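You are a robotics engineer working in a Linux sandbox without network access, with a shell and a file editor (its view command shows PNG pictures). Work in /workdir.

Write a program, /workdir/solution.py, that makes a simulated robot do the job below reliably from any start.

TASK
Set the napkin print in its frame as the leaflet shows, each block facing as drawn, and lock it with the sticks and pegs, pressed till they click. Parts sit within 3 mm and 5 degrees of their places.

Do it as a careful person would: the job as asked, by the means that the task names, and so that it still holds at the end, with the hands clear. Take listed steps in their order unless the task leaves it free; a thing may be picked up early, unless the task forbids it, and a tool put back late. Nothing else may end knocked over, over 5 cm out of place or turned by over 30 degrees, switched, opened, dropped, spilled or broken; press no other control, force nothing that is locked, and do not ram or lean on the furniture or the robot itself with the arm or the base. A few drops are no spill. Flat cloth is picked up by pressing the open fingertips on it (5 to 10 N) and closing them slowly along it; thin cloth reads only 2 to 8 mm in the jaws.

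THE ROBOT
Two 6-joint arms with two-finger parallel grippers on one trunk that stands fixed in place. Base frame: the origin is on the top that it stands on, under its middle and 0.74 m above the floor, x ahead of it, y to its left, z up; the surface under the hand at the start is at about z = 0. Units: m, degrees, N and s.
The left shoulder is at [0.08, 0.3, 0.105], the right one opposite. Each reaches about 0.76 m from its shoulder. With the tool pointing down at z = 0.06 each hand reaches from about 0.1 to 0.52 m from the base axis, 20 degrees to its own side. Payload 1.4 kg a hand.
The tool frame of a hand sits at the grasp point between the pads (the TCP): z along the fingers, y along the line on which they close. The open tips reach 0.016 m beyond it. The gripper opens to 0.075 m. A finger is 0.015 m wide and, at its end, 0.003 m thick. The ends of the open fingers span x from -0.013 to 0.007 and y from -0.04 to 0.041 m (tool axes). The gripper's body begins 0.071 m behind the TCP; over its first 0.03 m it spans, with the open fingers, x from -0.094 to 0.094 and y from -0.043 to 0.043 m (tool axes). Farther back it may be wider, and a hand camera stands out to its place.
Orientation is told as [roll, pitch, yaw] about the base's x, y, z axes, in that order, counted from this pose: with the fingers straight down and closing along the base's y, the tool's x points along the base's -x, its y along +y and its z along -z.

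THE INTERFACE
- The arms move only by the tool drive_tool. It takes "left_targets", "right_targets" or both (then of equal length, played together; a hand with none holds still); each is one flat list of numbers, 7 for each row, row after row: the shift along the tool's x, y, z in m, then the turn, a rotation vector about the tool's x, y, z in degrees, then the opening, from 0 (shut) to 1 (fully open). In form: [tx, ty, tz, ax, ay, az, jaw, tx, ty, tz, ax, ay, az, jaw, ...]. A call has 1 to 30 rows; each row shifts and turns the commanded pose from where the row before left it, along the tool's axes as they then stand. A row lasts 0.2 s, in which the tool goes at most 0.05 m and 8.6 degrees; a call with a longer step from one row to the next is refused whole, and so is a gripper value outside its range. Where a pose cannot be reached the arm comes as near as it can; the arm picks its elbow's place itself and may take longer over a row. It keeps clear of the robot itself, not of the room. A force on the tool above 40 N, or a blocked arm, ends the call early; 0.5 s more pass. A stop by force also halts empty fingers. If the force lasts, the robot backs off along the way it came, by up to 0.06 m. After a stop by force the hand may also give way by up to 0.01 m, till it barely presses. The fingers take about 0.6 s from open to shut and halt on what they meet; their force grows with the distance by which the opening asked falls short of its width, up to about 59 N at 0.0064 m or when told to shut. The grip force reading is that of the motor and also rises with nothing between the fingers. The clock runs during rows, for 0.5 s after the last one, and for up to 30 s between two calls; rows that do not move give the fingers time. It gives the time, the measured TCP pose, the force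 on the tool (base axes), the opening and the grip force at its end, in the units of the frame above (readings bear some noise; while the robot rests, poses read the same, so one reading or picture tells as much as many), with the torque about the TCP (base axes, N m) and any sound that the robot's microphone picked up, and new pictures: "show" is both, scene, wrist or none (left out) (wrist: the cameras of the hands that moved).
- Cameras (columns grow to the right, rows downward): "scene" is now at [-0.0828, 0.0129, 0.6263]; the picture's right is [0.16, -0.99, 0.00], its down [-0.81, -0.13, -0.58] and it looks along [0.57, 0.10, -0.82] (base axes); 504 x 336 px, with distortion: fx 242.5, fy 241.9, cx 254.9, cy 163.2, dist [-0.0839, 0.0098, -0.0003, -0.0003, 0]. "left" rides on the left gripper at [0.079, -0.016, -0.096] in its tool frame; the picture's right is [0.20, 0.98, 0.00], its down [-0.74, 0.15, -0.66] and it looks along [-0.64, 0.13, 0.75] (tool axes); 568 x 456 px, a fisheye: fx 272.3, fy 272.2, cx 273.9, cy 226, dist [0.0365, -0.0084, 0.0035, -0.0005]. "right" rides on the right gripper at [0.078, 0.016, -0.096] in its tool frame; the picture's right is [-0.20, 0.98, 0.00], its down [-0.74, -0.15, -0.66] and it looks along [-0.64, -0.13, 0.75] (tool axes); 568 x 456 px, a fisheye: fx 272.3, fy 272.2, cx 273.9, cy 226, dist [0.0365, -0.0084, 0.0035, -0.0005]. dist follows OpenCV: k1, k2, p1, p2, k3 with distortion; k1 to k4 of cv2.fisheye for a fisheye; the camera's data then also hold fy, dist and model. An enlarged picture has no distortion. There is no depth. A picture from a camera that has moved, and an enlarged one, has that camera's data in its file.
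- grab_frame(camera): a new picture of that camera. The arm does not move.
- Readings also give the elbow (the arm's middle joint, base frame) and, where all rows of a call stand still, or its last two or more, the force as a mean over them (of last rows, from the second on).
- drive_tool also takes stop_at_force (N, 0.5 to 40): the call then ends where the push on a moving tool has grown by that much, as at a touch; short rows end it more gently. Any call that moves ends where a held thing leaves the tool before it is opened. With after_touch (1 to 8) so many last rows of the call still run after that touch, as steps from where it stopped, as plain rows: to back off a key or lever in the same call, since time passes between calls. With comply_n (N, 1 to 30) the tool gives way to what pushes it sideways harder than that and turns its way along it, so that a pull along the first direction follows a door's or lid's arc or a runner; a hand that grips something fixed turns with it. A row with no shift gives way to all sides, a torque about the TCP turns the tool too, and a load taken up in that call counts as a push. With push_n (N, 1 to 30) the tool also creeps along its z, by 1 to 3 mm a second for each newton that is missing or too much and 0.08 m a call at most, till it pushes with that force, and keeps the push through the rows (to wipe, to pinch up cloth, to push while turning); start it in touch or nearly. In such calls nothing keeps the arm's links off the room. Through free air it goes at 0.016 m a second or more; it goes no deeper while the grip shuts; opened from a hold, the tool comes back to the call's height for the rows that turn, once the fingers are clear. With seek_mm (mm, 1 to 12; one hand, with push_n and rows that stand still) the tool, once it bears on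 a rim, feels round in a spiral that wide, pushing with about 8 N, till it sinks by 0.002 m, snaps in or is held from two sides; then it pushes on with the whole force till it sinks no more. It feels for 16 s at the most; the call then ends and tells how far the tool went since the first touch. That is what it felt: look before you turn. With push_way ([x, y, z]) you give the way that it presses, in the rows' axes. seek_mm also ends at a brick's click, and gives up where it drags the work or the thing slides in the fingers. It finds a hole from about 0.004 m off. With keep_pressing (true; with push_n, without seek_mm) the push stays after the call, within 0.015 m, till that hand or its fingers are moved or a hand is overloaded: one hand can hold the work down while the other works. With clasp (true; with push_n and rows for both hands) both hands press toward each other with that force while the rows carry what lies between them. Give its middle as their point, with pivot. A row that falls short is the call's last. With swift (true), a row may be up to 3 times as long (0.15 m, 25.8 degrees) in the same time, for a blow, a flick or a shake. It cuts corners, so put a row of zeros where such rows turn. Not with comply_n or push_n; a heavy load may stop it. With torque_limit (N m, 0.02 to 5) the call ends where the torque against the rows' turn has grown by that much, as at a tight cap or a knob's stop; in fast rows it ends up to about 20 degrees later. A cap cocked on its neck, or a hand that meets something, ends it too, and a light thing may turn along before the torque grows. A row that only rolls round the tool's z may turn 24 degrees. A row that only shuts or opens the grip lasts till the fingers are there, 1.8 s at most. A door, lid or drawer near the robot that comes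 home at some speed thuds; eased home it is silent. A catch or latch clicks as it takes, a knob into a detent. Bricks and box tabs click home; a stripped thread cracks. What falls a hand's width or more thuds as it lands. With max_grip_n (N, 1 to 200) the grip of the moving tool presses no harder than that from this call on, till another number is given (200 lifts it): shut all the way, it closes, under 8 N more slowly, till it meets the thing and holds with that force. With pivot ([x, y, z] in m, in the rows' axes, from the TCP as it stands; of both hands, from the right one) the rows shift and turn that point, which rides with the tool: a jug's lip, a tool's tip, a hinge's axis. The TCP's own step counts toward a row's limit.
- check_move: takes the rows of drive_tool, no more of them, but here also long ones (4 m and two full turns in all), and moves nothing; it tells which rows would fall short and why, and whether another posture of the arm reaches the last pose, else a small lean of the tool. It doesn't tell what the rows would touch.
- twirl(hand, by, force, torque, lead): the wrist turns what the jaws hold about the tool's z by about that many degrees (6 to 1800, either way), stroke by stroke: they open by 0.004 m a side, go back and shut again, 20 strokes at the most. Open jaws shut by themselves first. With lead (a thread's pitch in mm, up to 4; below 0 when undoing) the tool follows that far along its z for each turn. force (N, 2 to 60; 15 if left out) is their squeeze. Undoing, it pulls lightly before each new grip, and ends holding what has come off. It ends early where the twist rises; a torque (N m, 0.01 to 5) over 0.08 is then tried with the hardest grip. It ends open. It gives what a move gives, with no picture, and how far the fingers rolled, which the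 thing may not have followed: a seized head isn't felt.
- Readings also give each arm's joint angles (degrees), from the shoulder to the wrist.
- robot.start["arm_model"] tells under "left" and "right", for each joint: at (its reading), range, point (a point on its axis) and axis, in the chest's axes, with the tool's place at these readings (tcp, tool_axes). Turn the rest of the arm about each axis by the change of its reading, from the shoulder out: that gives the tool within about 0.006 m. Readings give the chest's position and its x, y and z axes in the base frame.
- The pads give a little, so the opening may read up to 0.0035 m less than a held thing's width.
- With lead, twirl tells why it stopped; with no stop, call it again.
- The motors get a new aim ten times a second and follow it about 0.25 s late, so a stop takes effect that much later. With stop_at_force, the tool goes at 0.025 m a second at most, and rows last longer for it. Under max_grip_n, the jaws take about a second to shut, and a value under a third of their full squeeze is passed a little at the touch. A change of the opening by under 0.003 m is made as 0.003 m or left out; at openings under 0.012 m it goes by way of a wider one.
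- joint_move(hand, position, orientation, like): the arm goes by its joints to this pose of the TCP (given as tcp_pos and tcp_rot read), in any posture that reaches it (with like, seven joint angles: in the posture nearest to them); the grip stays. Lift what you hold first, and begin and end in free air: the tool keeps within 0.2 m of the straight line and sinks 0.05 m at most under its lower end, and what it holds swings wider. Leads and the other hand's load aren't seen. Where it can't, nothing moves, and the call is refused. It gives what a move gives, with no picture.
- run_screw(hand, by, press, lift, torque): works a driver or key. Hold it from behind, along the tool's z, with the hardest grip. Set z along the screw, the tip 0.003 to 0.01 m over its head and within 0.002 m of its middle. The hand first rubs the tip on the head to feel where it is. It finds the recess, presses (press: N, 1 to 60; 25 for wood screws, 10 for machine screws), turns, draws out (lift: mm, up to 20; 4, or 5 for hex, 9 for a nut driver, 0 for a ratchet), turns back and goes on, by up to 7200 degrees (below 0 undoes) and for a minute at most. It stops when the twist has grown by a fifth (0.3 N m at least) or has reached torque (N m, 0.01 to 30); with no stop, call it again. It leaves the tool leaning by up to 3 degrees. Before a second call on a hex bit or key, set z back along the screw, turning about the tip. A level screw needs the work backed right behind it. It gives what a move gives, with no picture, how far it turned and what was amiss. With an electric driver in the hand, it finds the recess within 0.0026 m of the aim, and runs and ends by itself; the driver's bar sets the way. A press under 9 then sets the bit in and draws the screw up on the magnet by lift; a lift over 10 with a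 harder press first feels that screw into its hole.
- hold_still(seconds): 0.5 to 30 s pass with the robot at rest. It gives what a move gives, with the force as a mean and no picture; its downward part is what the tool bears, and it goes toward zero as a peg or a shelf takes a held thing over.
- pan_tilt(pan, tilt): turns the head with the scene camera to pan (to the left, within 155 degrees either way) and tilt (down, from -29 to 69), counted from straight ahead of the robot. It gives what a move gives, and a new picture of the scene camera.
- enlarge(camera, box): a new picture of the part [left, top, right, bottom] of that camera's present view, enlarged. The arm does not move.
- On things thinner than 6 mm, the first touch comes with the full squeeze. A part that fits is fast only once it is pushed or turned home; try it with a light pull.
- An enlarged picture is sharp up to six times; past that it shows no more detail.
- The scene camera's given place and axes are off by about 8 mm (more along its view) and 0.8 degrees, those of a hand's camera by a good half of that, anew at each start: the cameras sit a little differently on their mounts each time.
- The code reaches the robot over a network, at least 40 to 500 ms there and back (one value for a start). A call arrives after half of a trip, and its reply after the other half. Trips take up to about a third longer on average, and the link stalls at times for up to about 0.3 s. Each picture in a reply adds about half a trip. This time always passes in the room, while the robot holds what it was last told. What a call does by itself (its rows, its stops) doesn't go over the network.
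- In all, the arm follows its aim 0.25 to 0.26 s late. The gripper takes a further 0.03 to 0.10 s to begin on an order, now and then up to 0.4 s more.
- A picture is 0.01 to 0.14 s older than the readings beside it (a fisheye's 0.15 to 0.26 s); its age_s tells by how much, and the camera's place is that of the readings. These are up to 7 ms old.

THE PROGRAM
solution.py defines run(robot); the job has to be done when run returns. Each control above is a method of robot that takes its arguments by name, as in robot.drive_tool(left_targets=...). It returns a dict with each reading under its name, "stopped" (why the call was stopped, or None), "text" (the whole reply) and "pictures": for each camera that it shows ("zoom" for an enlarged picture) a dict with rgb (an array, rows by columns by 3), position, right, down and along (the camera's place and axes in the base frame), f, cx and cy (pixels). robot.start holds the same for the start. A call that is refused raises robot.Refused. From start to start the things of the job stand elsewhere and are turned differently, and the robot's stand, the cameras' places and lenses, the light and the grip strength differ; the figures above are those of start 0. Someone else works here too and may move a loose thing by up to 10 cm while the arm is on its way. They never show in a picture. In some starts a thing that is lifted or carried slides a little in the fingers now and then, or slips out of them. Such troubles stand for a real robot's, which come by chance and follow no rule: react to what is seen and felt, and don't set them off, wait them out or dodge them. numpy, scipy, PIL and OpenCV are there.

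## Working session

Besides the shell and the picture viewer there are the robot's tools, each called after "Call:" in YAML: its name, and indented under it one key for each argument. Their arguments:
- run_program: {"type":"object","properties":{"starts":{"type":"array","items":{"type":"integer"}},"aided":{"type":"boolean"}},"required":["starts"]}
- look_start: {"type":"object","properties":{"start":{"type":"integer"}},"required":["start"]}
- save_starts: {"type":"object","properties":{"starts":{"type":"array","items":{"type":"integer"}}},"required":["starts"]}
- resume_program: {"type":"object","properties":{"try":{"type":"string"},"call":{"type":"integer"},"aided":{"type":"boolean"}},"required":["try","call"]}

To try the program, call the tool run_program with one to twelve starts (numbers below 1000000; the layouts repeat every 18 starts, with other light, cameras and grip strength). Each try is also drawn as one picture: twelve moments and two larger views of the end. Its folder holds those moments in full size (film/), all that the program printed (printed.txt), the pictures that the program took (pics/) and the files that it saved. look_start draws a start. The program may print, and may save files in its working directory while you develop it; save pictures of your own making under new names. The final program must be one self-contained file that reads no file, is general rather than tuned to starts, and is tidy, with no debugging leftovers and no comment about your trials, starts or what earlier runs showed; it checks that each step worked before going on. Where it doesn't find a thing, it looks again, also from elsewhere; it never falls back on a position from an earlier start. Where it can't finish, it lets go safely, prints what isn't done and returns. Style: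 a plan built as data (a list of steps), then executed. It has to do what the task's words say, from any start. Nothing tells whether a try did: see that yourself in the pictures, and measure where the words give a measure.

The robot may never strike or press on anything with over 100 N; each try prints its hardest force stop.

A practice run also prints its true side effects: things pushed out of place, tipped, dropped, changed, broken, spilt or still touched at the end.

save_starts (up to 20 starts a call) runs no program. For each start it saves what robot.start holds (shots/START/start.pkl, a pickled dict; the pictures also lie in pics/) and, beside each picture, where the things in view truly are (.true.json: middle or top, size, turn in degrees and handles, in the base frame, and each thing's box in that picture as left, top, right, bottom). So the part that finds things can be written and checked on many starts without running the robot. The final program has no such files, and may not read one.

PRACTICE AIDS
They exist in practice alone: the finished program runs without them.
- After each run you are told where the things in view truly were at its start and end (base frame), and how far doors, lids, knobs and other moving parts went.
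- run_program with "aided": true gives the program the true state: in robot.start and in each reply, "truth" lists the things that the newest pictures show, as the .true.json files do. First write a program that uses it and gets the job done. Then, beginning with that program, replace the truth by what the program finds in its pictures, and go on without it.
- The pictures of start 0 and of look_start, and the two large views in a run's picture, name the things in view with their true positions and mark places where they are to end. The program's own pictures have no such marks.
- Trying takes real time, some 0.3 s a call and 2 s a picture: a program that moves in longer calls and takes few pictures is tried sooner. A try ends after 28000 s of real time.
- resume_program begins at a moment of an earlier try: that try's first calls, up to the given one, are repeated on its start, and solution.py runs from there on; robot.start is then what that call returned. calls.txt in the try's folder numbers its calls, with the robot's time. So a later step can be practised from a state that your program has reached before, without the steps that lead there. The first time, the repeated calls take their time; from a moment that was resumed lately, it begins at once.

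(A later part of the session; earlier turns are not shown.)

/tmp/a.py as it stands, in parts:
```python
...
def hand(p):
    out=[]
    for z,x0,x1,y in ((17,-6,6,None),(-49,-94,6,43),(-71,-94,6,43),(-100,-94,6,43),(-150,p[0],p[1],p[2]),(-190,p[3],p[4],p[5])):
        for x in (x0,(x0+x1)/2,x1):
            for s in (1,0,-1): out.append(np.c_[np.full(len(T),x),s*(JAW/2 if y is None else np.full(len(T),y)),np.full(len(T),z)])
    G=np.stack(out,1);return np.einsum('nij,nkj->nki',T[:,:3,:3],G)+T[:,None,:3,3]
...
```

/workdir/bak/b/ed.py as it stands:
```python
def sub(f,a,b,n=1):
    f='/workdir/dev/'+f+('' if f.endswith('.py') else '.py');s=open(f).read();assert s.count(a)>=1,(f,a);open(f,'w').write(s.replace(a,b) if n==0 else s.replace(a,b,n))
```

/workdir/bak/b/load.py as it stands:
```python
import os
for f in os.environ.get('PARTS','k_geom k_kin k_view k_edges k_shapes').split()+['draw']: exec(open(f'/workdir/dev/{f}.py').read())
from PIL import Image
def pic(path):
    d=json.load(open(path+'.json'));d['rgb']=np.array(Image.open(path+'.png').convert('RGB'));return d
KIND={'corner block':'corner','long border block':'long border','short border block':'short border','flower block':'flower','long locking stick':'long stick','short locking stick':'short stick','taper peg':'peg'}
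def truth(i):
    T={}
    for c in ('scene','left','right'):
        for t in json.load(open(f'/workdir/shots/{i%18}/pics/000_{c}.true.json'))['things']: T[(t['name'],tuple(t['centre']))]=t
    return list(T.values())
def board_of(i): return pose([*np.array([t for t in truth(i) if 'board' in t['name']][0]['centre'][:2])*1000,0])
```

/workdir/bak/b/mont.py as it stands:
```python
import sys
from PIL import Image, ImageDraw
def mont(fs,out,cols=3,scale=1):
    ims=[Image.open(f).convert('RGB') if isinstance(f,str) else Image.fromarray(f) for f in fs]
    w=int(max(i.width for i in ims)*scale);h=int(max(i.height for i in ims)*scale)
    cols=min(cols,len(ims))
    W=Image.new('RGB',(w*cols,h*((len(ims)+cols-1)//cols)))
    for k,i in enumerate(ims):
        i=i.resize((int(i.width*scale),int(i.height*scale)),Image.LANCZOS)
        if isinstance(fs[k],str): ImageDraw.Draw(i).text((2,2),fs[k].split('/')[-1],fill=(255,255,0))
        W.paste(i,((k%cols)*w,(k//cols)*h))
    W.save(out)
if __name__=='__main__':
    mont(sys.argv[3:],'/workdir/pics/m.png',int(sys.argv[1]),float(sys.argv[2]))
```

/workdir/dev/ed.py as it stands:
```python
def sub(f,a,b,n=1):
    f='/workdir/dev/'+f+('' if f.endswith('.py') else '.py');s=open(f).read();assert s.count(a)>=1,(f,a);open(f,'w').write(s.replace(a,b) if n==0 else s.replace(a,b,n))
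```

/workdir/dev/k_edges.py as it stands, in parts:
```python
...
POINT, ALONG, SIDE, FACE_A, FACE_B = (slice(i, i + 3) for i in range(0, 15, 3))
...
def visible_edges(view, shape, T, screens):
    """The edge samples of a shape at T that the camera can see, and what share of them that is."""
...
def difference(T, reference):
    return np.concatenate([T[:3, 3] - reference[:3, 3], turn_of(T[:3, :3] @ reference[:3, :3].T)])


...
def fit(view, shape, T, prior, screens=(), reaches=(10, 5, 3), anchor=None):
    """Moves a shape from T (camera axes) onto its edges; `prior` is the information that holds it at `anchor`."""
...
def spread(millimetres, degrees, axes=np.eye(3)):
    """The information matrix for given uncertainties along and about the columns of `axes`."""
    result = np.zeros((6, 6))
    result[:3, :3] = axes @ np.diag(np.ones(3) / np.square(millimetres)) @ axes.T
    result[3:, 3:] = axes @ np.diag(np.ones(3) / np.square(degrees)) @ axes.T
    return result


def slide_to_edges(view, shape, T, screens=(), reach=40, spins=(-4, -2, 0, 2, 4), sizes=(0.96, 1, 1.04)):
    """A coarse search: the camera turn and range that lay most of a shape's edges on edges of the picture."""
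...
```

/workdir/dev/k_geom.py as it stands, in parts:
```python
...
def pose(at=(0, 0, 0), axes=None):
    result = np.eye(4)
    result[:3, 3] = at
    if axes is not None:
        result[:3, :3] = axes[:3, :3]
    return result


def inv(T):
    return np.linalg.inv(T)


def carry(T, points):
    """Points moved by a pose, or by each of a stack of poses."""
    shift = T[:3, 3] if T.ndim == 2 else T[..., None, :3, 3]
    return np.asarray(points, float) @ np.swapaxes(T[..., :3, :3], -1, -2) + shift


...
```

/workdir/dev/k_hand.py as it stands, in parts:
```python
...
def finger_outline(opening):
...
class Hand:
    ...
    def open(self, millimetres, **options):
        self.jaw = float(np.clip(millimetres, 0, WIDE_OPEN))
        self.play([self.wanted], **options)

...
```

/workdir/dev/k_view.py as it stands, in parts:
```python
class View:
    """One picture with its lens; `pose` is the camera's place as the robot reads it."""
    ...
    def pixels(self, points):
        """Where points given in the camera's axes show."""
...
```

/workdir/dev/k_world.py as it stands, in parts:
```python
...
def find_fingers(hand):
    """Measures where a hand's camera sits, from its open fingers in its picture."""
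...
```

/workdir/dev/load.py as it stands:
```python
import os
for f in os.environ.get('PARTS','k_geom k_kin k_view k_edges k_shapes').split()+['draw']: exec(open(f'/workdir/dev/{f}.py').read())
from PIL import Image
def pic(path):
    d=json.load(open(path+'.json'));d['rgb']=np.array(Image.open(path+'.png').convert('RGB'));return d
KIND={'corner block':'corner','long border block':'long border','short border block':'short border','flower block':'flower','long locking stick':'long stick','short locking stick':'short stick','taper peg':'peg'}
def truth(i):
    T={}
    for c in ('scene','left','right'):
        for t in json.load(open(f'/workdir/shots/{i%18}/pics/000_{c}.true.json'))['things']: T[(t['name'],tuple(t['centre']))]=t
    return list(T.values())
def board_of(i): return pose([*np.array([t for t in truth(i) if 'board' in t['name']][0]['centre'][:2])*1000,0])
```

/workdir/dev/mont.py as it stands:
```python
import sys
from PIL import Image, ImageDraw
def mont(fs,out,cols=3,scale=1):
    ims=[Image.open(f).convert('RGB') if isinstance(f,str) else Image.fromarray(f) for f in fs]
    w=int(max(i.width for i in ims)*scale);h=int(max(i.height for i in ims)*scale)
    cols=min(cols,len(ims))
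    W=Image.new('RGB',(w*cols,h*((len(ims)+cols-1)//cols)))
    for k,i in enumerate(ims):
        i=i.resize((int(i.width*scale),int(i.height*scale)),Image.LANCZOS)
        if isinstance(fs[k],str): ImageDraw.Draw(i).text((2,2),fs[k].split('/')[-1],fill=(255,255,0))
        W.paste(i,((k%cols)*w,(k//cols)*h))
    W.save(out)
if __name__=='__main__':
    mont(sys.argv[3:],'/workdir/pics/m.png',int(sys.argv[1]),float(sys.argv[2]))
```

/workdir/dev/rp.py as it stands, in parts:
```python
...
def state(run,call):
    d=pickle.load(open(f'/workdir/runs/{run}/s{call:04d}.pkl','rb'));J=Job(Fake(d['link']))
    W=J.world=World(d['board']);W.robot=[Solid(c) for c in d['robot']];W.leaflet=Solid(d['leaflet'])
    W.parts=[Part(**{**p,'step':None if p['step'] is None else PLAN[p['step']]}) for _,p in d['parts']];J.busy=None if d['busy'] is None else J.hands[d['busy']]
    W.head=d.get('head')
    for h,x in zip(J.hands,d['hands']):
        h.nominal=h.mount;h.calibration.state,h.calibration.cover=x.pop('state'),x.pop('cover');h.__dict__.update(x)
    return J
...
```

View /workdir/pics/m.png

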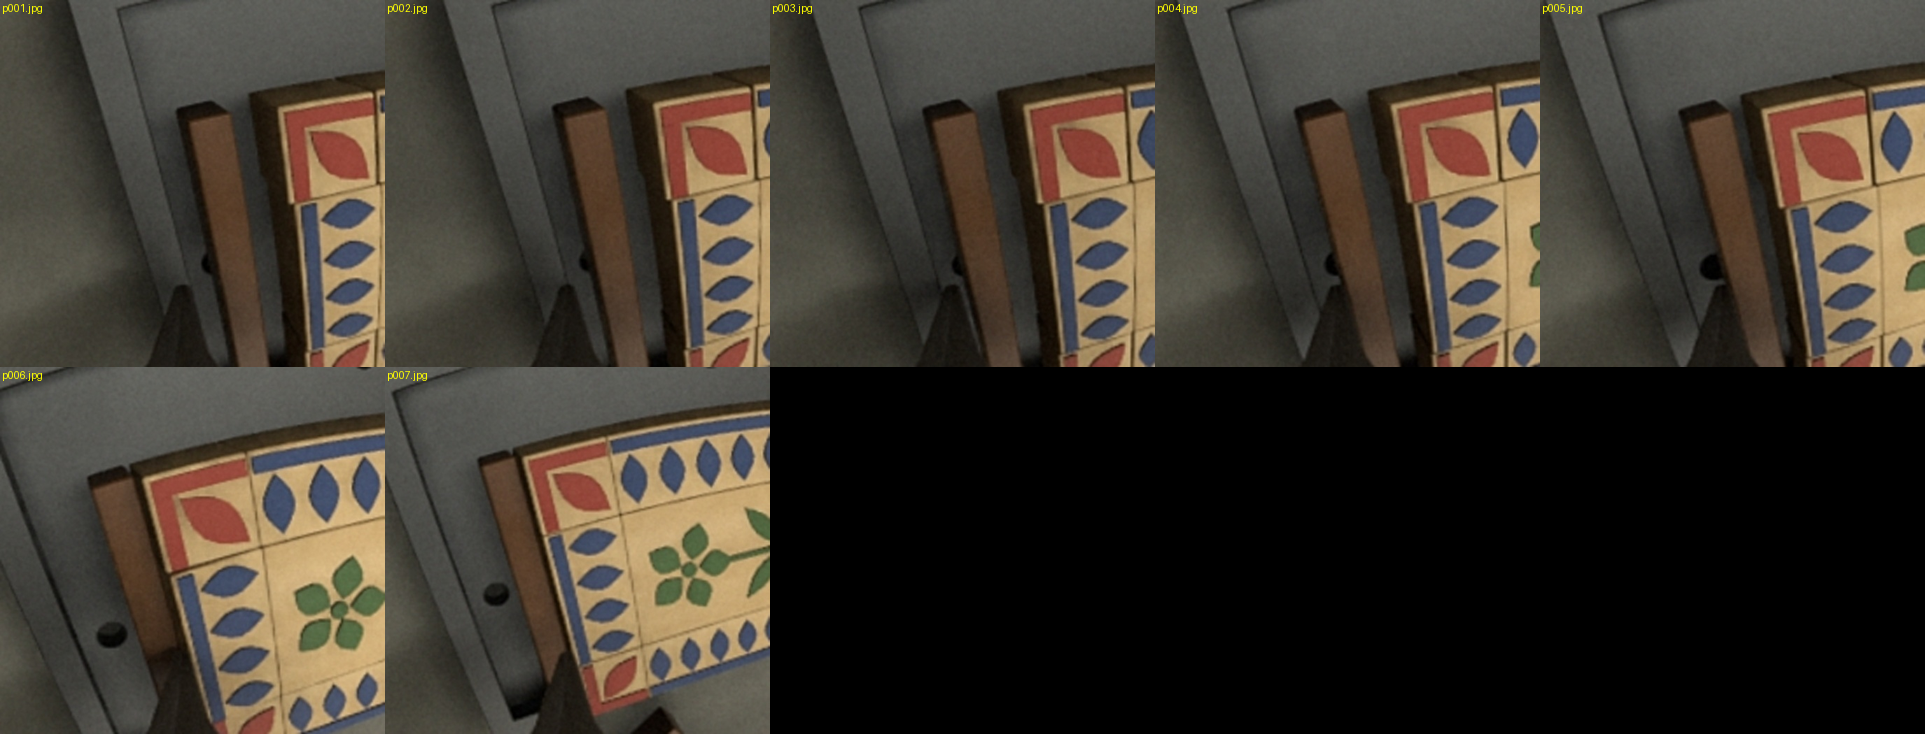

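```bash
cd /workdir; for r in runs/025_* runs/029_* runs/036_* runs/040_* runs/041_*; do grep -A8 "^PUSH .* stick" $r/log.txt | grep "chose\|bear\|misfit" | cut -c1-130 | sed "s#^#${r:5} #"; done | head -120
```

```text
025_start181       bear [-0.  5.  0.] tip off [0.6 4.7 1.9] force [-2.  -6.8 -1.4] 
025_start181     misfit short stick [-1.   1.7  0.   1.6]
025_start181       bear [5. 0. 0.] tip off [3.7 0.3 1.3] force [-3.6 -2.3 -0.2] 
025_start181     misfit long stick [ 0.8  0.2 -1.   2.4]
025_start181       bear [-0.  5.  0.] tip off [0.8 5.1 1.4] force [-1.9 -6.5 -1.8] 
025_start181     misfit short stick [1.6 1.7 0.  1.8]
025_start181       bear [5. 0. 0.] tip off [-9.5 -0.9  1. ] force [-6.2  2.5  1.7] 
025_start181     misfit long stick [ 1.2 -2.8 -0.   0.2]
025_start183       bear [ 0.  5. -0.] tip off [-0.1  4.4  0.3] force [-1.2 -2.8  0.2] 
025_start183     misfit short stick [-2.4  1.   0.2  2.9]
025_start183       bear [ 5. -0. -0.] tip off [ 3.8 -0.6  1.4] force [-5.8  1.8 -1.1] 
025_start183     misfit long stick [ 0.7  1.4 -0.   0.5]
025_start185       bear [-0.1  5.  -0. ] tip off [-0.6  4.7  1.8] force [ 0.2 -5.8 -0.6] 
025_start185     misfit short stick [-0.9  1.5 -0.   0.8]
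025_start185       bear [5.  0.1 0. ] tip off [4.2 1.  2. ] force [-6.   2.  -1.7] 
025_start185     misfit long stick [ 0.7  0.3 -0.   1. ]
029_start200       bear [-0.1  5.   0. ] tip off [0.4 4.5 0.5] force [ 1.3 -3.2 -0.7]   47.4
029_start200     misfit short stick [1.  0.7 0.  0.2]
029_start208       bear [-0.  5. -0.] tip off [2.  4.4 3.1] force [-0.4 -4.1 -0.7]   49.9
029_start208     misfit short stick [-0.1  1.7 -0.1  1.7]
029_start208       bear [5. 0. 0.] tip off [ 4.6 -0.6 -0.8] force [-4.9  0.7 -0.4]   46.8
029_start208     misfit long stick [ 0.9  0.6 -0.   0.4]
029_start213       bear [0. 5. 0.] tip off [1.7 4.8 1.8] force [ 1.9 -3.7 -0.1]   48.8
029_start213     misfit short stick [-0.8  0.8 -0.2  1.5]
029_start213       bear [ 5. -0.  0.] tip off [ 3.5 -0.9 -3.6] force [-3.8  0.9 -1.4]   43.2
029_start213     misfit long stick [ 0.7  1.6 -0.   0.3]
036_start218     chose right push the short stick [297.5 -33.   30.4] z [  0.2  20.8 -97.8] y [ 0.7 97.8 20.8] 0.7
036_start218       bear [0. 5. 0.] tip off [ 0.1  4.4 -0.7] force [-0.6 -5.5 -1.2]   46.3
036_start218     misfit short stick [-0.5  0.9 -0.1  1.7]
036_start218     chose left push the long stick [226.7  64.8  30.4] z [ 20.8  -0.2 -97.8] y [97.8 -0.7 20.8] 0.7
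036_start218       bear [ 5. -0. -0.] tip off [3.6 0.8 1.4] force [-5.5  0.1 -1.4]   48.4
036_start218     misfit long stick [ 0.4  0.6 -0.   0.5]
036_start223     chose right push the short stick [313.3  21.1  30.4] z [  0.   20.8 -97.8] y [ 0.2 97.8 20.8] 0.7
036_start223       bear [0. 5. 0.] tip off [2.5 4.2 0. ] force [ 1.1 -4.2 -0.2]   46.9
036_start223     misfit short stick [-0.4  0.3 -0.   0.1]
036_start223     chose left push the long stick [240.4 118.3  30.4] z [ 20.8  -0.  -97.8] y [97.8 -0.2 20.8] 0.7
036_start223       bear [ 5. -0.  0.] tip off [ 2.8 -2.1  0.8] force [-3.9 -0.1 -2. ]   47.8
036_start223     misfit long stick [ 0.6  1.5 -0.   0.5]
040_start220     chose right push the short stick [306.3   8.   30.4] z [  0.1  20.8 -97.8] y [ 0.3 97.8 20.8] 0.7
040_start220       bear [ 0.  5. -0.] tip off [1.4 4.4 1.3] force [-1.2 -6.9 -1.7]   48.2
040_start220     misfit short stick [-0.3  0.7 -0.   0.1]
041_start235     chose right push the short stick [304.4  13.   30.4] z [ -0.1  20.8 -97.8] y [-0.3 97.8 20.8] 0.7
041_start235       bear [-0.  5. -0.] tip off [ 4.8 16.5  5.7] force [ 1.6 -1.3 -0.5]   52.6
041_start235     chose right push the short stick [301.1  14.9  30.4] z [ -0.1  20.8 -97.8] y [-0.3 97.8 20.8] 0.7
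041_start235       bear [-0.  5. -0.] tip off [ 3.5 16.2  5.6] force [ 1.9 -1.2 -0.4]   52.4
041_start237     chose left push the short stick [303.9  21.9  31.4] z [ 17.5  20.4 -96.3] y [ 0.6 97.8 20.8] 0.7
041_start237       bear [ 0.  5. -0.] tip off [-2.3  5.1 -0.2] force [ 0.1 -3.8  1.1]   47.6
041_start237     misfit short stick [-0.3  1.1 -0.   0.1]
041_start237     chose left push the long stick [232.4 119.5  30.4] z [ 20.8  -0.1 -97.8] y [97.8 -0.6 20.8] 0.7
041_start237       bear [ 5. -0.  0.] tip off [ 3.2 -2.5  1.2] force [-3.8  0.1 -1.2]   48.1
041_start237     misfit long stick [ 0.5  0.5 -0.   0.6]
041_start238     chose right push the short stick [310.6  31.1  30.4] z [ -0.   20.8 -97.8] y [-0.  97.8 20.8] 0.7
041_start238       bear [-0.  5.  0.] tip off [1.4 4.5 2.8] force [ 1. -2.  0.]   49.7
041_start238     misfit short stick [-0.8  1.7 -0.   0. ]
041_start238     chose right push the long stick [236.6 127.9  31.4] z [ 20.5  17.4 -96.3] y [-97.8  -0.  -20.8] 0.7
041_start238       bear [5. 0. 0.] tip off [ 4.6 -3.6  0.6] force [-3.7  3.1  0.7]   48.4
041_start238     misfit long stick [ 0.7  0.3 -0.1  0.5]
041_start242     chose right push the short stick [256.8 -33.   30.4] z [ -0.1  20.8 -97.8] y [-0.5 97.8 20.8] 0.7
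041_start242       bear [-0.  5.  0.] tip off [4.2 4.9 1.2] force [ 0.2 -4.5 -0.3]   48.2
041_start242     misfit short stick [ 0.3  1.5 -0.   0.4]
041_start242     chose left push the long stick [177.4  66.3  30.4] z [ 20.8   0.1 -97.8] y [97.8  0.5 20.8] 0.7
041_start242       bear [ 5.  0. -0.] tip off [ 3.8 -1.   0. ] force [-5.3 -1.  -0.1]   47.0
041_start242     misfit long stick [ 1.   1.5 -0.   0.6]
041_start246     chose right push the short stick [ 307.5 -129.    30.4] z [ -0.3  20.8 -97.8] y [-1.5 97.8 20.8] 0.7
041_start246       bear [-0.1  5.   0. ] tip off [1.  4.7 1.3] force [ 1.9 -3.6 -0.6]   48.3
041_start246     misfit short stick [-0.7  0.8 -0.1  0.8]
041_start246     chose right push the long stick [233.7 -35.5  30.4] z [ 20.8   0.3 -97.8] y [-97.8  -1.5 -20.8] 0.7
041_start246       bear [5.  0.1 0. ] tip off [ 3.3 -0.3  1.5] force [-5.3 -1.6 -0.8]   48.5
041_start246     misfit long stick [ 0.7 -0.3 -0.   0.2]
041_start249     chose left push the short stick [301.3  19.3  31.4] z [ 17.1  20.7 -96.3] y [-1.1 97.8 20.8] 0.7
041_start249       bear [-0.1  5.   0. ] tip off [-0.   5.2 -2.9] force [-0.8 -5.2  0.5]   45.0
041_start249     misfit short stick [ 0.4  1.1 -0.2  3.3]
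041_start249     chose left push the long stick [226.1 116.9  30.4] z [ 20.8   0.2 -97.8] y [97.8  1.1 20.8] 0.7
041_start249       bear [5.  0.1 0. ] tip off [ 3.6 -1.2 -2. ] force [-3.8 -0.5 -0.9]   44.9
041_start249     misfit long stick [ 0.4  0.8 -0.   0.7]
```

```bash
cd /workdir; cat > /tmp/t.py <<'EOF'
exec(open('/workdir/dev/rp.py').read())
import re
for run in sorted(os.listdir('/workdir/runs')):
    if run[:3] not in('025','029','036','041'): continue
    s=sorted(glob.glob(f'/workdir/runs/{run}/s0*.pkl'))[0]
    J=state(run,int(s[-8:-4]))
    print(run,re.findall(r'fingers ([\d.]+)',open(f'/workdir/runs/{run}/log.txt').read()),*[difference(h.mount,h.nominal) for h in J.hands])
EOF
python /tmp/t.py; grep "grip 0\|pick" runs/041_start235/log.txt | cut -c1-120
```

```text
025_start181 ['0.85', '0.86'] [ 5.3 -0.1 -1.1 -0.1  0.2  0.3] [ 0.6 -3.2  1.9  0.2 -0.  -0.1]
025_start182 ['0.86', '0.88'] [-6.5 -2.1  5.9 -0.   0.  -0.1] [-7.9 -1.   3.8  0.2  0.   0.1]
025_start183 ['0.87', '0.87'] [ 4.3  3.1  2.5  0.1 -0.1 -0.3] [ 0.3 -7.6  6.9 -0.1 -0.2 -0.3]
025_start185 ['0.81', '0.9'] [ 0.8 -5.3  5.8 -0.1  0.1  0.1] [ 0.3 -0.2 -7.8  0.4 -0.1 -0.1]
029_start200 ['0.86', '0.88'] [ 0.7  2.3  4.8  0.1 -0.   0.3] [-6.6  4.6 -2.9  0.1 -0.  -0.1]
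029_start206 ['0.63', '0.89', '0.85'] [ 4.  -0.7  0.4 -0.1  0.2  0.4] [-1.7  1.4  0.6  0.4 -0.1 -0.2]
029_start208 ['0.86', '0.87'] [-3.6 -0.7  2.2  0.1  0.2 -0.3] [-3.6  0.   1.5 -0.   0.3 -0.1]
029_start213 ['0.86', '0.89'] [-0.7  5.5 -4.4 -0.1 -0.1 -0.1] [ 2.8  3.4  0.7  0.3 -0.  -0. ]
036_start218 ['0.87', '0.9'] [ 5.5  5.6  6.7 -0.1  0.3 -0.4] [ 0.7 -0.2 -2.7  0.4 -0.2 -0.4]
036_start219 ['0.89', '0.9'] [ 2.1 -0.7  0.8 -0.3  0.2  0.5] [ 3.7 -3.4 -2.2 -0.  -0.1  0.1]
036_start220 ['0.88', '0.9'] [-4.  -1.6  2.1 -0.1  0.   0.2] [-1.6  2.4  0.1 -0.  -0.   0. ]
036_start223 ['0.87', '0.88'] [ 1.4 -1.2  3.1  0.3  0.4 -0.2] [ 1.  -5.   1.7 -0.   0.2  0.3]
041_start235 ['0.86', '0.46', '0.47', '0.46'] [-3.7  4.8  4.5 -0.1  0.1 -0.1] [-2.8  0.5  4.3 -0.   0.1 -0.2]
041_start237 ['0.85', '0.88'] [-8.1  6.5  7.2 -0.2  0.   0.1] [-3.5 -0.7 -1.3 -0.2 -0.1  0.2]
041_start238 ['0.85', '0.88'] [-4.9 -1.4 -2.   0.   0.1  0.5] [ 3.3  0.9 -1.7 -0.1 -0.1 -0.1]
041_start242 ['0.68', '0.9', '0.83'] [-1.2 -2.2  2.2 -0.4 -0.   0.1] [-5.3 -2.9  4.   0.2  0.1 -0. ]
041_start246 ['0.89', '0.89'] [ 1.2 -2.  -0.9  0.2  0.2  0.1] [ 3.7 -0.1 -6.5 -0.1 -0.3  0. ]
041_start249 ['0.85', '0.89'] [ 4.1  2.8  0.2  0.   0.2 -0.4] [-5.3  2.4 -0.2 -0.   0.2 -0.2]
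  pick corner left cost 2.4 at [440.2 218.3  20.6] lean 0 0 tip 20.6 to [49.5 73.5 21.5] final
    grip 0.85 [-0.3  0.   0.6  0.4  0.5 -0.1] w 22.8 v004
    grip 0.84 [0.1 0.1 0.1 0.  0.9 0.1] w 22.8 v005
  pick long border left cost 2.9 at [332.7 454.7  20.6] lean 15 15 tip 22.6 to [49.5 13.3 21.5] final
    grip 0.83 [-0.1 -0.  -1.7  0.   0.2 -0. ] w 22.6 v009
    grip 0.81 [-0.8  0.1  0.7  0.5 -0.8 -0.1] w 22.6 v010
  pick corner left cost 2.4 at [276.  244.4  20.6] lean 0 0 tip 20.6 to [ 49.5 -46.5  21.5] final
    grip 0.89 [-0.5  0.  -0.4  0.1  1.9 -0.1] w 22.6 v014
    grip 0.79 [-0.2 -0.  -0.3 -0.1 -1.2  0.1] w 22.6 v015
  pick short border left cost 2.5 at [305.1 -65.2  20.6] lean 0 0 tip 20.6 to [13.  73.5 21.5] final
    grip 0.88 [-0.2 -0.  -0.3 -0.1  0.4  0. ] w 22.6 v019
    grip 0.85 [-0.1  0.1  0.2  0.  -0.2  0.1] w 22.6 v020
  pick flower right cost 5.7 at [ 216.3 -270.9   20.5] lean 15 15 tip 16.2 to [ -25.  -165.    11.6] stage
    grip 0.94 [ 1.2 -1.1 -2.4  0.   0.9 -0.2] w 46.9 v024
  pick flower left cost 3.3 at [267.8 -68.5  21. ] lean 0 0 tip 21.0 to [ 5.  13.3 21.5] final
    grip 0.88 [ 0.1 -0.  -0.8 -0.1  0.3  0. ] w 46.7 v028
    grip 0.89 [-0.2  0.1  0.1 -0.3 -0.4 -0. ] w 46.7 v029
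  pick short border right cost 3.3 at [ 366.5 -103.1   20.6] lean 0 0 tip 16.1 to [ 13.  -54.5  21.5] final
    grip 0.87 [ 0.6 -1.1 -1.9 -0.5  0.1 -0.2] w 22.6 v034
    grip 0.83 [-0.5 -0.2  0.5 -0.1 -0.2 -0.2] w 22.6 v035
  pick corner left cost 3.3 at [315.  309.9  20.6] lean 0 0 tip 20.6 to [-30.9  73.5  21.5] final
    grip 0.89 [ 0.7 -0.1 -0.9  0.   0.9 -0.1] w 22.6 v040
    grip 0.87 [-0.4  0.1  0.3 -0.1 -1.1  0.1] w 22.6 v041
  pick long border left cost 3.1 at [423.9 295.6  20.6] lean 0 0 tip 16.1 to [-30.9  13.4  21.5] final
    grip 0.87 [ 0.2  0.  -0.5 -0.3  0.3  0.1] w 22.8 v046
    grip 0.88 [-0.4  0.   0.3 -0.2 -0.6  0. ] w 22.8 v047
  pick corner left cost 9.3 at [170.4  16.2  11.8] lean 0 0 tip 7.3 to [ 110.  -105.    11.8] stage
   !! pick Trouble('the corner is not where it was')
  pick corner left cost 8.0 at [166.  -52.3  11.8] lean 30 40 tip 7.9 to [ -25.  -165.    14.9] stage
   !! pick Trouble('the left arm has not got there')
  pick corner right cost 8.2 at [166.  -52.3  11.8] lean 30 40 tip 11.8 to [ -70.  -225.    14.9] stage
    grip 0.81 [ 2.2 -1.  -2.2 -0.3  1.  -0.5] w 22.8 v055
  pick corner left cost 3.3 at [ 221.2 -129.7   20.6] lean 0 0 tip 20.6 to [-30.6 -46.5  21.5] final
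    grip 0.9 [ 0.3  0.   0.   0.   2.1 -0.1] w 22.6 v059
    grip 0.77 [-0.1  0.  -0.7 -0.3 -1.7  0.1] w 22.6 v060
  pick short stick right cost 3.3 at [ 477.4 -269.7   15.4] lean 7 15 tip 10.9 to [ 13.5 -72.8  18.9] final
    grip 0.48 [ 0.5 -0.3 -0.8 -0.4  2.6 -1.1] w 9.0 v065
    grip 0.64 [ 0.2 -0.5 -3.1  0.4 -2.  -0. ] w 9.0 v066
```

```bash
cd /workdir; ls runs/041_start235/pics | grep png | sed -n '28,52p' | tr '\n' ' '; cat > /tmp/ff.py <<'EOF'
exec(open('/workdir/dev/rp.py').read())
def finger_pics(run):
    fs=sorted(glob.glob(f'/workdir/runs/{run}/pics/*.png'))[:90];out=[]
    for a,b in zip(fs,fs[1:]):
        if 'zoom' in b and ('left' in a[-12:] or 'right' in a[-12:]) and '000_' not in a: out.append((a[:-4],b[:-4]))
    return out
class H:
    def __init__(s,J,a,b): s.h=J.hands['right' in a[-10:]];s.mount=s.h.nominal;s.width=75;s.a,s.b=a,b
    def picture(s,box=None): return View(pic(s.a if box is None else s.b))
def first(run):
    s=sorted(glob.glob(f'/workdir/runs/{run}/s0*.pkl'))[0];return state(run,int(s[-8:-4]))
def draw(v,T,name,k=1):
    im=cv2.resize(v.rgb,None,fx=k,fy=k,interpolation=cv2.INTER_CUBIC);im=(255*(im/255.)**.6).astype(np.uint8)
    rows,_=visible_edges(v,finger_outline(75),T,())
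    for u in v.pixels(carry(T,rows[:,POINT])): cv2.circle(im,tuple(np.rint(((u+.5)*k-.5)*16).astype(int)),24,(0,255,0),-1,cv2.LINE_AA,4)
    cv2.imwrite(name,im[...,::-1])
EOF
cat > /tmp/t.py <<'EOF'
exec(open('/tmp/ff.py').read())
J=first('041_start235')
for i,(a,b) in enumerate(finger_pics('041_start235')):
    h=H(J,a,b);s=find_fingers(h);print(a[-10:],s.match,difference(s.pose,h.mount),h.picture(1).size)
    draw(h.picture(1),inv(s.pose),f'/tmp/f{i}.png')
EOF
python /tmp/t.py; python dev/mont.py 2 0.9 /tmp/f[0-3].png
```

```text
063_zoom.png 066_right.png 067_zoom.png 071_right.png 075_right.png 079_right.png 082_right.png 086_right.png 089_right.png 100_left.png 103_left.png 109_left.png 113_left.png 117_left.png 124_left.png 126_left.png 134_left.png 141_left.png 146_left.png 153_left.png 156_left.png 163_left.png 170_left.png 174_left.png 180_left.png s/024_left 0.8605617445971029 [-3.7  4.8  4.5 -0.1  0.1 -0.1] [568 568]
/057_right 0.45777863605938746 [-2.2  0.2  3.3 -0.   0.1 -0.3] [568 568]
/062_right 0.47006885633050755 [-2.8  0.5  4.3 -0.   0.1 -0.2] [568 568]
/066_right 0.4579678465458888 [-1.5 -0.1  2.1 -0.1  0.1 -0.3] [568 568]
```

View /workdir/pics/m.png

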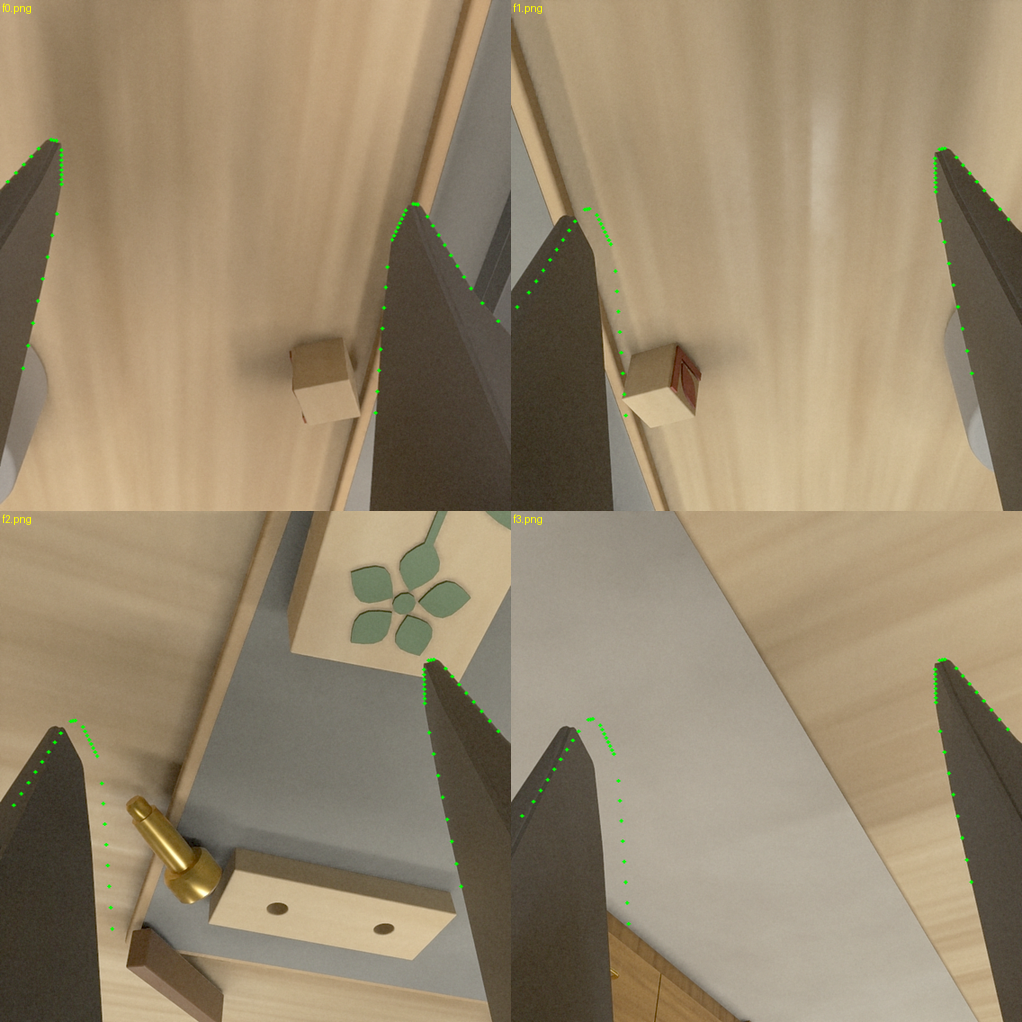

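```bash
cd /workdir; cat > /tmp/e.py <<'EOF'
from ed import sub
sub('k_world','''    start = pose(slide_to_edges(whole, outline, nominal, reach=18, spins=(0,))[:3, 3], nominal)
    middle = whole.pixels(carry(nominal, (0, 0, -4)))
    found = fit(hand.picture([*middle - 105, *middle + 105]), outline, start, spread(4, 0.4), (), (12, 8, 5, 3), nominal)
''','''    starts = [slide_to_edges(whole, outline, nominal, (), 33, (0,), (size,)) for size in np.linspace(0.85, 1.15, 11)]
    middle = whole.pixels(carry(nominal, (0, 0, -4)))
    enlarged = hand.picture([*middle - 115, *middle + 115])
    found = max((fit(enlarged, outline, pose(T[:3, 3], nominal), spread(5, 0.4), (), (12, 8, 5, 3), nominal) for T in starts), key=by_match)
''')
EOF
PYTHONPATH=/workdir/dev python /tmp/e.py; cat > /tmp/t.py <<'EOF'
exec(open('/tmp/ff.py').read())
import time
for run in sorted(os.listdir('/workdir/runs')):
  if run[:3] in('025','029','036','041'):
    J=first(run)
    for i,(a,b) in enumerate(finger_pics(run)):
        t=time.time();h=H(J,a,b);s=find_fingers(h);print(run,a[-10:],round(s.match,2),difference(s.pose,h.mount),difference(s.pose,h.h.mount),round(time.time()-t,1))
EOF
python /tmp/t.py
```

```text
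025_start181 s/021_left 0.85 [ 5.3 -0.1 -1.1 -0.1  0.2  0.3] [ 0.  0. -0.  0.  0.  0.] 0.4
025_start181 /045_right 0.86 [ 0.6 -3.2  1.9  0.2 -0.  -0.1] [-0.  0. -0.  0.  0. -0.] 0.4
025_start182 s/021_left 0.86 [-6.5 -2.1  5.9 -0.   0.  -0.1] [-0. -0.  0. -0. -0. -0.] 0.4
025_start182 /045_right 0.91 [-7.9 -0.9  3.8  0.2  0.   0.1] [-0.   0.1  0.   0.   0.   0. ] 0.4
025_start183 s/017_left 0.87 [ 4.3  3.1  2.5  0.1 -0.  -0.3] [-0.  0.  0.  0.  0.  0.] 0.4
025_start183 /041_right 0.87 [ 0.3 -7.6  6.9 -0.1 -0.2 -0.3] [-0. -0.  0. -0.  0. -0.] 0.4
025_start185 s/022_left 0.81 [ 0.8 -5.3  5.8 -0.1  0.1  0.1] [-0. -0.  0. -0. -0. -0.] 0.3
025_start185 /046_right 0.91 [ 0.3 -0.2 -7.8  0.4 -0.  -0.1] [-0.  0. -0.  0.  0.  0.] 0.4
029_start200 s/023_left 0.86 [ 0.7  2.3  4.8  0.1 -0.   0.3] [ 0. -0.  0. -0. -0. -0.] 0.3
029_start200 /047_right 0.88 [-6.6  4.7 -2.9  0.1 -0.  -0.1] [-0.  0. -0.  0.  0.  0.] 0.3
029_start206 s/019_left 0.63 [ 4.  -0.9  0.4 -0.2  0.2  0.4] [-0.  -0.1  0.  -0.   0.  -0. ] 0.3
029_start206 s/023_left 0.89 [ 4.  -0.7  0.4 -0.1  0.2  0.4] [-0.  0. -0.  0.  0.  0.] 0.3
029_start206 /046_right 0.85 [-1.7  1.4  0.6  0.4 -0.1 -0.2] [-0.  0.  0.  0.  0.  0.] 0.3
029_start208 s/019_left 0.86 [-3.6 -0.7  2.2  0.1  0.2 -0.3] [-0. -0.  0. -0.  0. -0.] 0.3
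029_start208 /044_right 0.87 [-3.6  0.   1.5 -0.   0.3 -0.1] [-0.  0.  0.  0.  0.  0.] 0.3
029_start213 s/023_left 0.86 [-0.8  5.5 -4.4 -0.1 -0.1 -0.1] [-0.  0. -0.  0.  0.  0.] 0.3
029_start213 /046_right 0.89 [ 2.8  3.4  0.7  0.3 -0.  -0. ] [-0.  0. -0. -0.  0.  0.] 0.3
036_start218 s/024_left 0.87 [ 5.5  5.6  6.7 -0.1  0.3 -0.3] [0. 0. 0. 0. 0. 0.] 0.3
036_start218 /057_right 0.9 [ 0.7 -0.2 -2.7  0.4 -0.2 -0.4] [ 0. -0. -0. -0.  0. -0.] 0.3
036_start219 s/020_left 0.89 [ 2.1 -0.7  0.8 -0.3  0.3  0.5] [-0. -0. -0. -0.  0. -0.] 0.4
036_start219 /052_right 0.9 [ 3.7 -3.4 -2.2 -0.  -0.1  0.1] [-0. -0. -0. -0.  0. -0.] 0.3
036_start220 s/024_left 0.88 [-4.  -1.6  2.1 -0.1  0.   0.2] [-0. -0.  0. -0. -0. -0.] 0.3
036_start220 /056_right 0.9 [-1.6  2.4  0.1 -0.  -0.   0. ] [-0.  0. -0.  0.  0.  0.] 0.4
036_start223 s/024_left 0.87 [ 1.4 -1.2  3.1  0.3  0.4 -0.2] [ 0. -0.  0. -0. -0. -0.] 0.4
036_start223 /056_right 0.88 [ 1.  -5.   1.7 -0.   0.2  0.3] [-0. -0.  0. -0. -0. -0.] 0.3
041_start235 s/024_left 0.88 [-3.7  4.8  4.5 -0.1  0.1 -0.1] [-0. -0.  0.  0.  0. -0.] 0.3
041_start235 /057_right 0.86 [-6.2  2.  10.2 -0.1  0.   0.1] [-3.4  1.6  5.8 -0.  -0.1  0.4] 0.3
041_start235 /062_right 0.87 [-6.2  2.  10.2 -0.1  0.   0.1] [-3.3  1.6  5.8 -0.  -0.1  0.4] 0.3
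041_start235 /066_right 0.87 [-6.2  2.  10.2 -0.1  0.   0.1] [-3.4  1.5  5.8 -0.  -0.1  0.4] 0.3
041_start237 s/024_left 0.85 [-8.1  6.5  7.2 -0.2  0.   0.1] [-0.  0.  0.  0. -0.  0.] 0.4
041_start237 /056_right 0.88 [-3.5 -0.7 -1.3 -0.2 -0.1  0.2] [-0. -0. -0. -0.  0. -0.] 0.4
041_start238 s/024_left 0.85 [-4.9 -1.4 -2.   0.   0.1  0.5] [-0.  0. -0.  0.  0.  0.] 0.3
041_start238 /056_right 0.88 [ 3.3  0.9 -1.7 -0.1 -0.1 -0.1] [ 0. -0. -0. -0.  0. -0.] 0.4
041_start242 s/024_left 0.68 [-1.2 -2.5  2.2 -0.5 -0.   0.1] [ 0.  -0.2 -0.  -0.1 -0.  -0. ] 0.4
041_start242 s/029_left 0.9 [-1.3 -2.2  2.2 -0.4 -0.   0.1] [-0.  0.  0.  0.  0.  0.] 0.3
041_start242 /061_right 0.84 [-5.3 -2.9  4.   0.2  0.1  0. ] [-0.  0.  0. -0. -0.  0.] 0.3
041_start246 s/020_left 0.89 [ 1.2 -2.  -0.9  0.2  0.2  0.1] [ 0. -0.  0. -0. -0. -0.] 0.3
041_start246 /054_right 0.89 [ 3.7 -0.1 -6.5 -0.1 -0.3  0. ] [-0. -0. -0. -0.  0. -0.] 0.3
041_start249 s/020_left 0.85 [ 4.1  2.8  0.2  0.   0.2 -0.4] [-0. -0. -0.  0.  0. -0.] 0.3
041_start249 /052_right 0.89 [-5.3  2.4 -0.2 -0.   0.2 -0.2] [-0.  0.  0.  0.  0.  0.] 0.4
```

```bash
cd /workdir; grep -n -B32 -A28 "does not go down" runs/041_start238/log.txt | cut -c1-200 | head -110
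```

```text
278-      glance r 490 0.84 [ 0.4 -0.2  0.  -0.1 -0.1 -0.1]
279-      bear [-0.  5.  0.] tip off [1.4 4.5 2.8] force [ 1. -2.  0.]   49.7
280-      glance r 497 0.79 [-1.2  0.9 -0.2 -0.1 -0.1  0.2]
281-    examine short stick 0.92 [ 0.   1.7  0.   0.  -0.   0. ]  v066
282-    misfit short stick [-0.8  1.7 -0.   0. ]
283-FETCH long stick call 497 t 875.2 cpu 94
284-  pick long stick left cost 3.4 at [448.2  50.5  17.9] lean 0 0 tip 15.9 to [-48.8   0.   18.9] final
285-      lag [2.9 0.2]
286-      lag [2.8 0.5]
287-      glance l 507 0.76 [ 1.3 -1.6  2.5 -0.2 -0.7 -0.1]
288-    examine long stick 0.71 [ 0.2 -0.7  0.1  0.1  0.1 -0.1]  v067
289-      glance l 511 0.66 [ 1.8 -1.2  0.6 -0.1 -0.6 -0. ]
290-    examine long stick 0.7 [  1.2   5.4  -0.1   0.1  -0.1 179.9]  v068
291-FETCH long stick call 511 t 904.4 cpu 98
292-  pick long stick left cost 3.4 at [449.6  55.3  17.9] lean 0 0 tip 13.4 to [-48.8   0.   18.9] final
293-      lag [1.5 0.4]
294-      glance l 516 0.71 [ 1.5  2.   2.2 -0.1 -0.2  0.2]
295-    examine long stick 0.85 [-0.6 -3.6  0.1 -0.1 -0.1 -0. ]  v069
296-      glance l 521 0.7 [ 0.5  0.2  1.  -0.  -0.1 -0. ]
297-    examine long stick 0.8 [ 0.   0.1 -0.  -0.   0.   0.1]  v070
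298-      lag [3.3 0.4]
299-      glance l 528 0.79 [-0.1  0.9 -0.3  0.1  0.1  0.1]
300-    grip 0.49 [-0.4 -0.2  0.6  0.1 -0.3  0.1] w 8.8 v071
301-      glance l 533 0.72 [-0.8  0.  -0.2  0.   0.1 -0.1]
302-    grip 0.64 [ 0.5 -0.1 -1.1  0.6 -1.3  0.4] w 8.8 v072
303-      height over 2.3 [ 0.  -0.4]
304-      lag [2.5 0.4]
305-      glance l 537 0.53 [-0.4 -0.5 -0.  -0.   0.  -0.1]
306-    grip 0.67 [ 0.2 -0.  -0.1  0.3 -1.4  0.3] w 8.8 v073
307-      glance l 545 0.5 [-0.1 -1.1 -0.3 -0.3  0.1 -0.1]
308-    grip 0.72 [ 0.2  0.1  1.1 -0.  -1.6  0.1] w 8.8 v074
309-      height over 4.6 [-0.2 -0.2]
310:   !! fetch Trouble('the long stick does not go down between the walls')
311-      lag [1.6 0.2]
312-      lag [6.3 0.3]
313-    anchor left 553 [-1.9 -3.8  4.6 -0.2  0.2  0.2] -> [-1.   0.2  2.6  0.3  0.2  0.1]
314-    anchor left 555 [-1.   0.   2.6  0.3  0.2  0.1] -> [-1.   0.   2.6  0.3  0.2  0.1]
315-SURVEY 568 missing {} placed 10 v075
316-FETCH long stick call 568 t 1004.4 cpu 110
317-  pick long stick left cost 3.4 at [449.1  53.   21.2] lean 15 15 tip 16.9 to [-48.8   0.   18.9] final
318-      lag [3.1 0.7]
319-      glance l 575 0.84 [ 1.2  1.8  1.2  0.1 -0.2  0.1]
320-    examine long stick 0.85 [ 1.3 -0.2 -3.3  0.  -0.4  1. ]  v076
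321-      glance l 579 0.82 [ 0.6  0.4  0.5  0.  -0.1 -0.1]
322-    examine long stick 0.69 [   0.4    3.1    0.     0.2    0.  -180. ]  v077
323-FETCH long stick call 579 t 1037.3 cpu 113
324-  pick long stick right cost 3.5 at [450.8  55.9  17.9] lean 15 15 tip 13.6 to [-48.8   0.   18.9] final
325-      lag [1.  0.5]
326-      lag [2.2 0.4]
327-      glance r 589 0.79 [ 1.4 -3.7 -0.1 -0.2  0.2 -0.2]
328-    examine long stick 0.85 [-0.2 -3.5  0.  -0.  -0.1  0.1]  v078
329-      glance r 595 0.71 [-0.6 -0.3 -0.3 -0.1  0.1  0.1]
330-    examine long stick 0.77 [-0.4  0.2 -0.   0.   0.1 -0.1]  v079
331-      lag [3.6 0.7]
332-      glance r 604 0.83 [-0.2 -1.   0.1 -0.2  0.   0.2]
333-    grip 0.57 [-0.3 -0.   0.8 -0.5  0.3  0.1] w 9.0 v080
334-      glance r 613 0.78 [ 0.2 -0.8 -0.1 -0.1  0.1  0. ]
335-    grip 0.53 [ 0.4  0.2 -0.3 -0.8  0.7  0.5] w 9.0 v081
336-      height over 0.9 [2.1 0.1]
337-      glance r 617 0.83 [-1.1 -0.3 -0.2 -0.1  0.1  0.2]
338-    examine long stick 0.72 [-2.   0.9 -0.   0.  -0.   1. ]  v082
```

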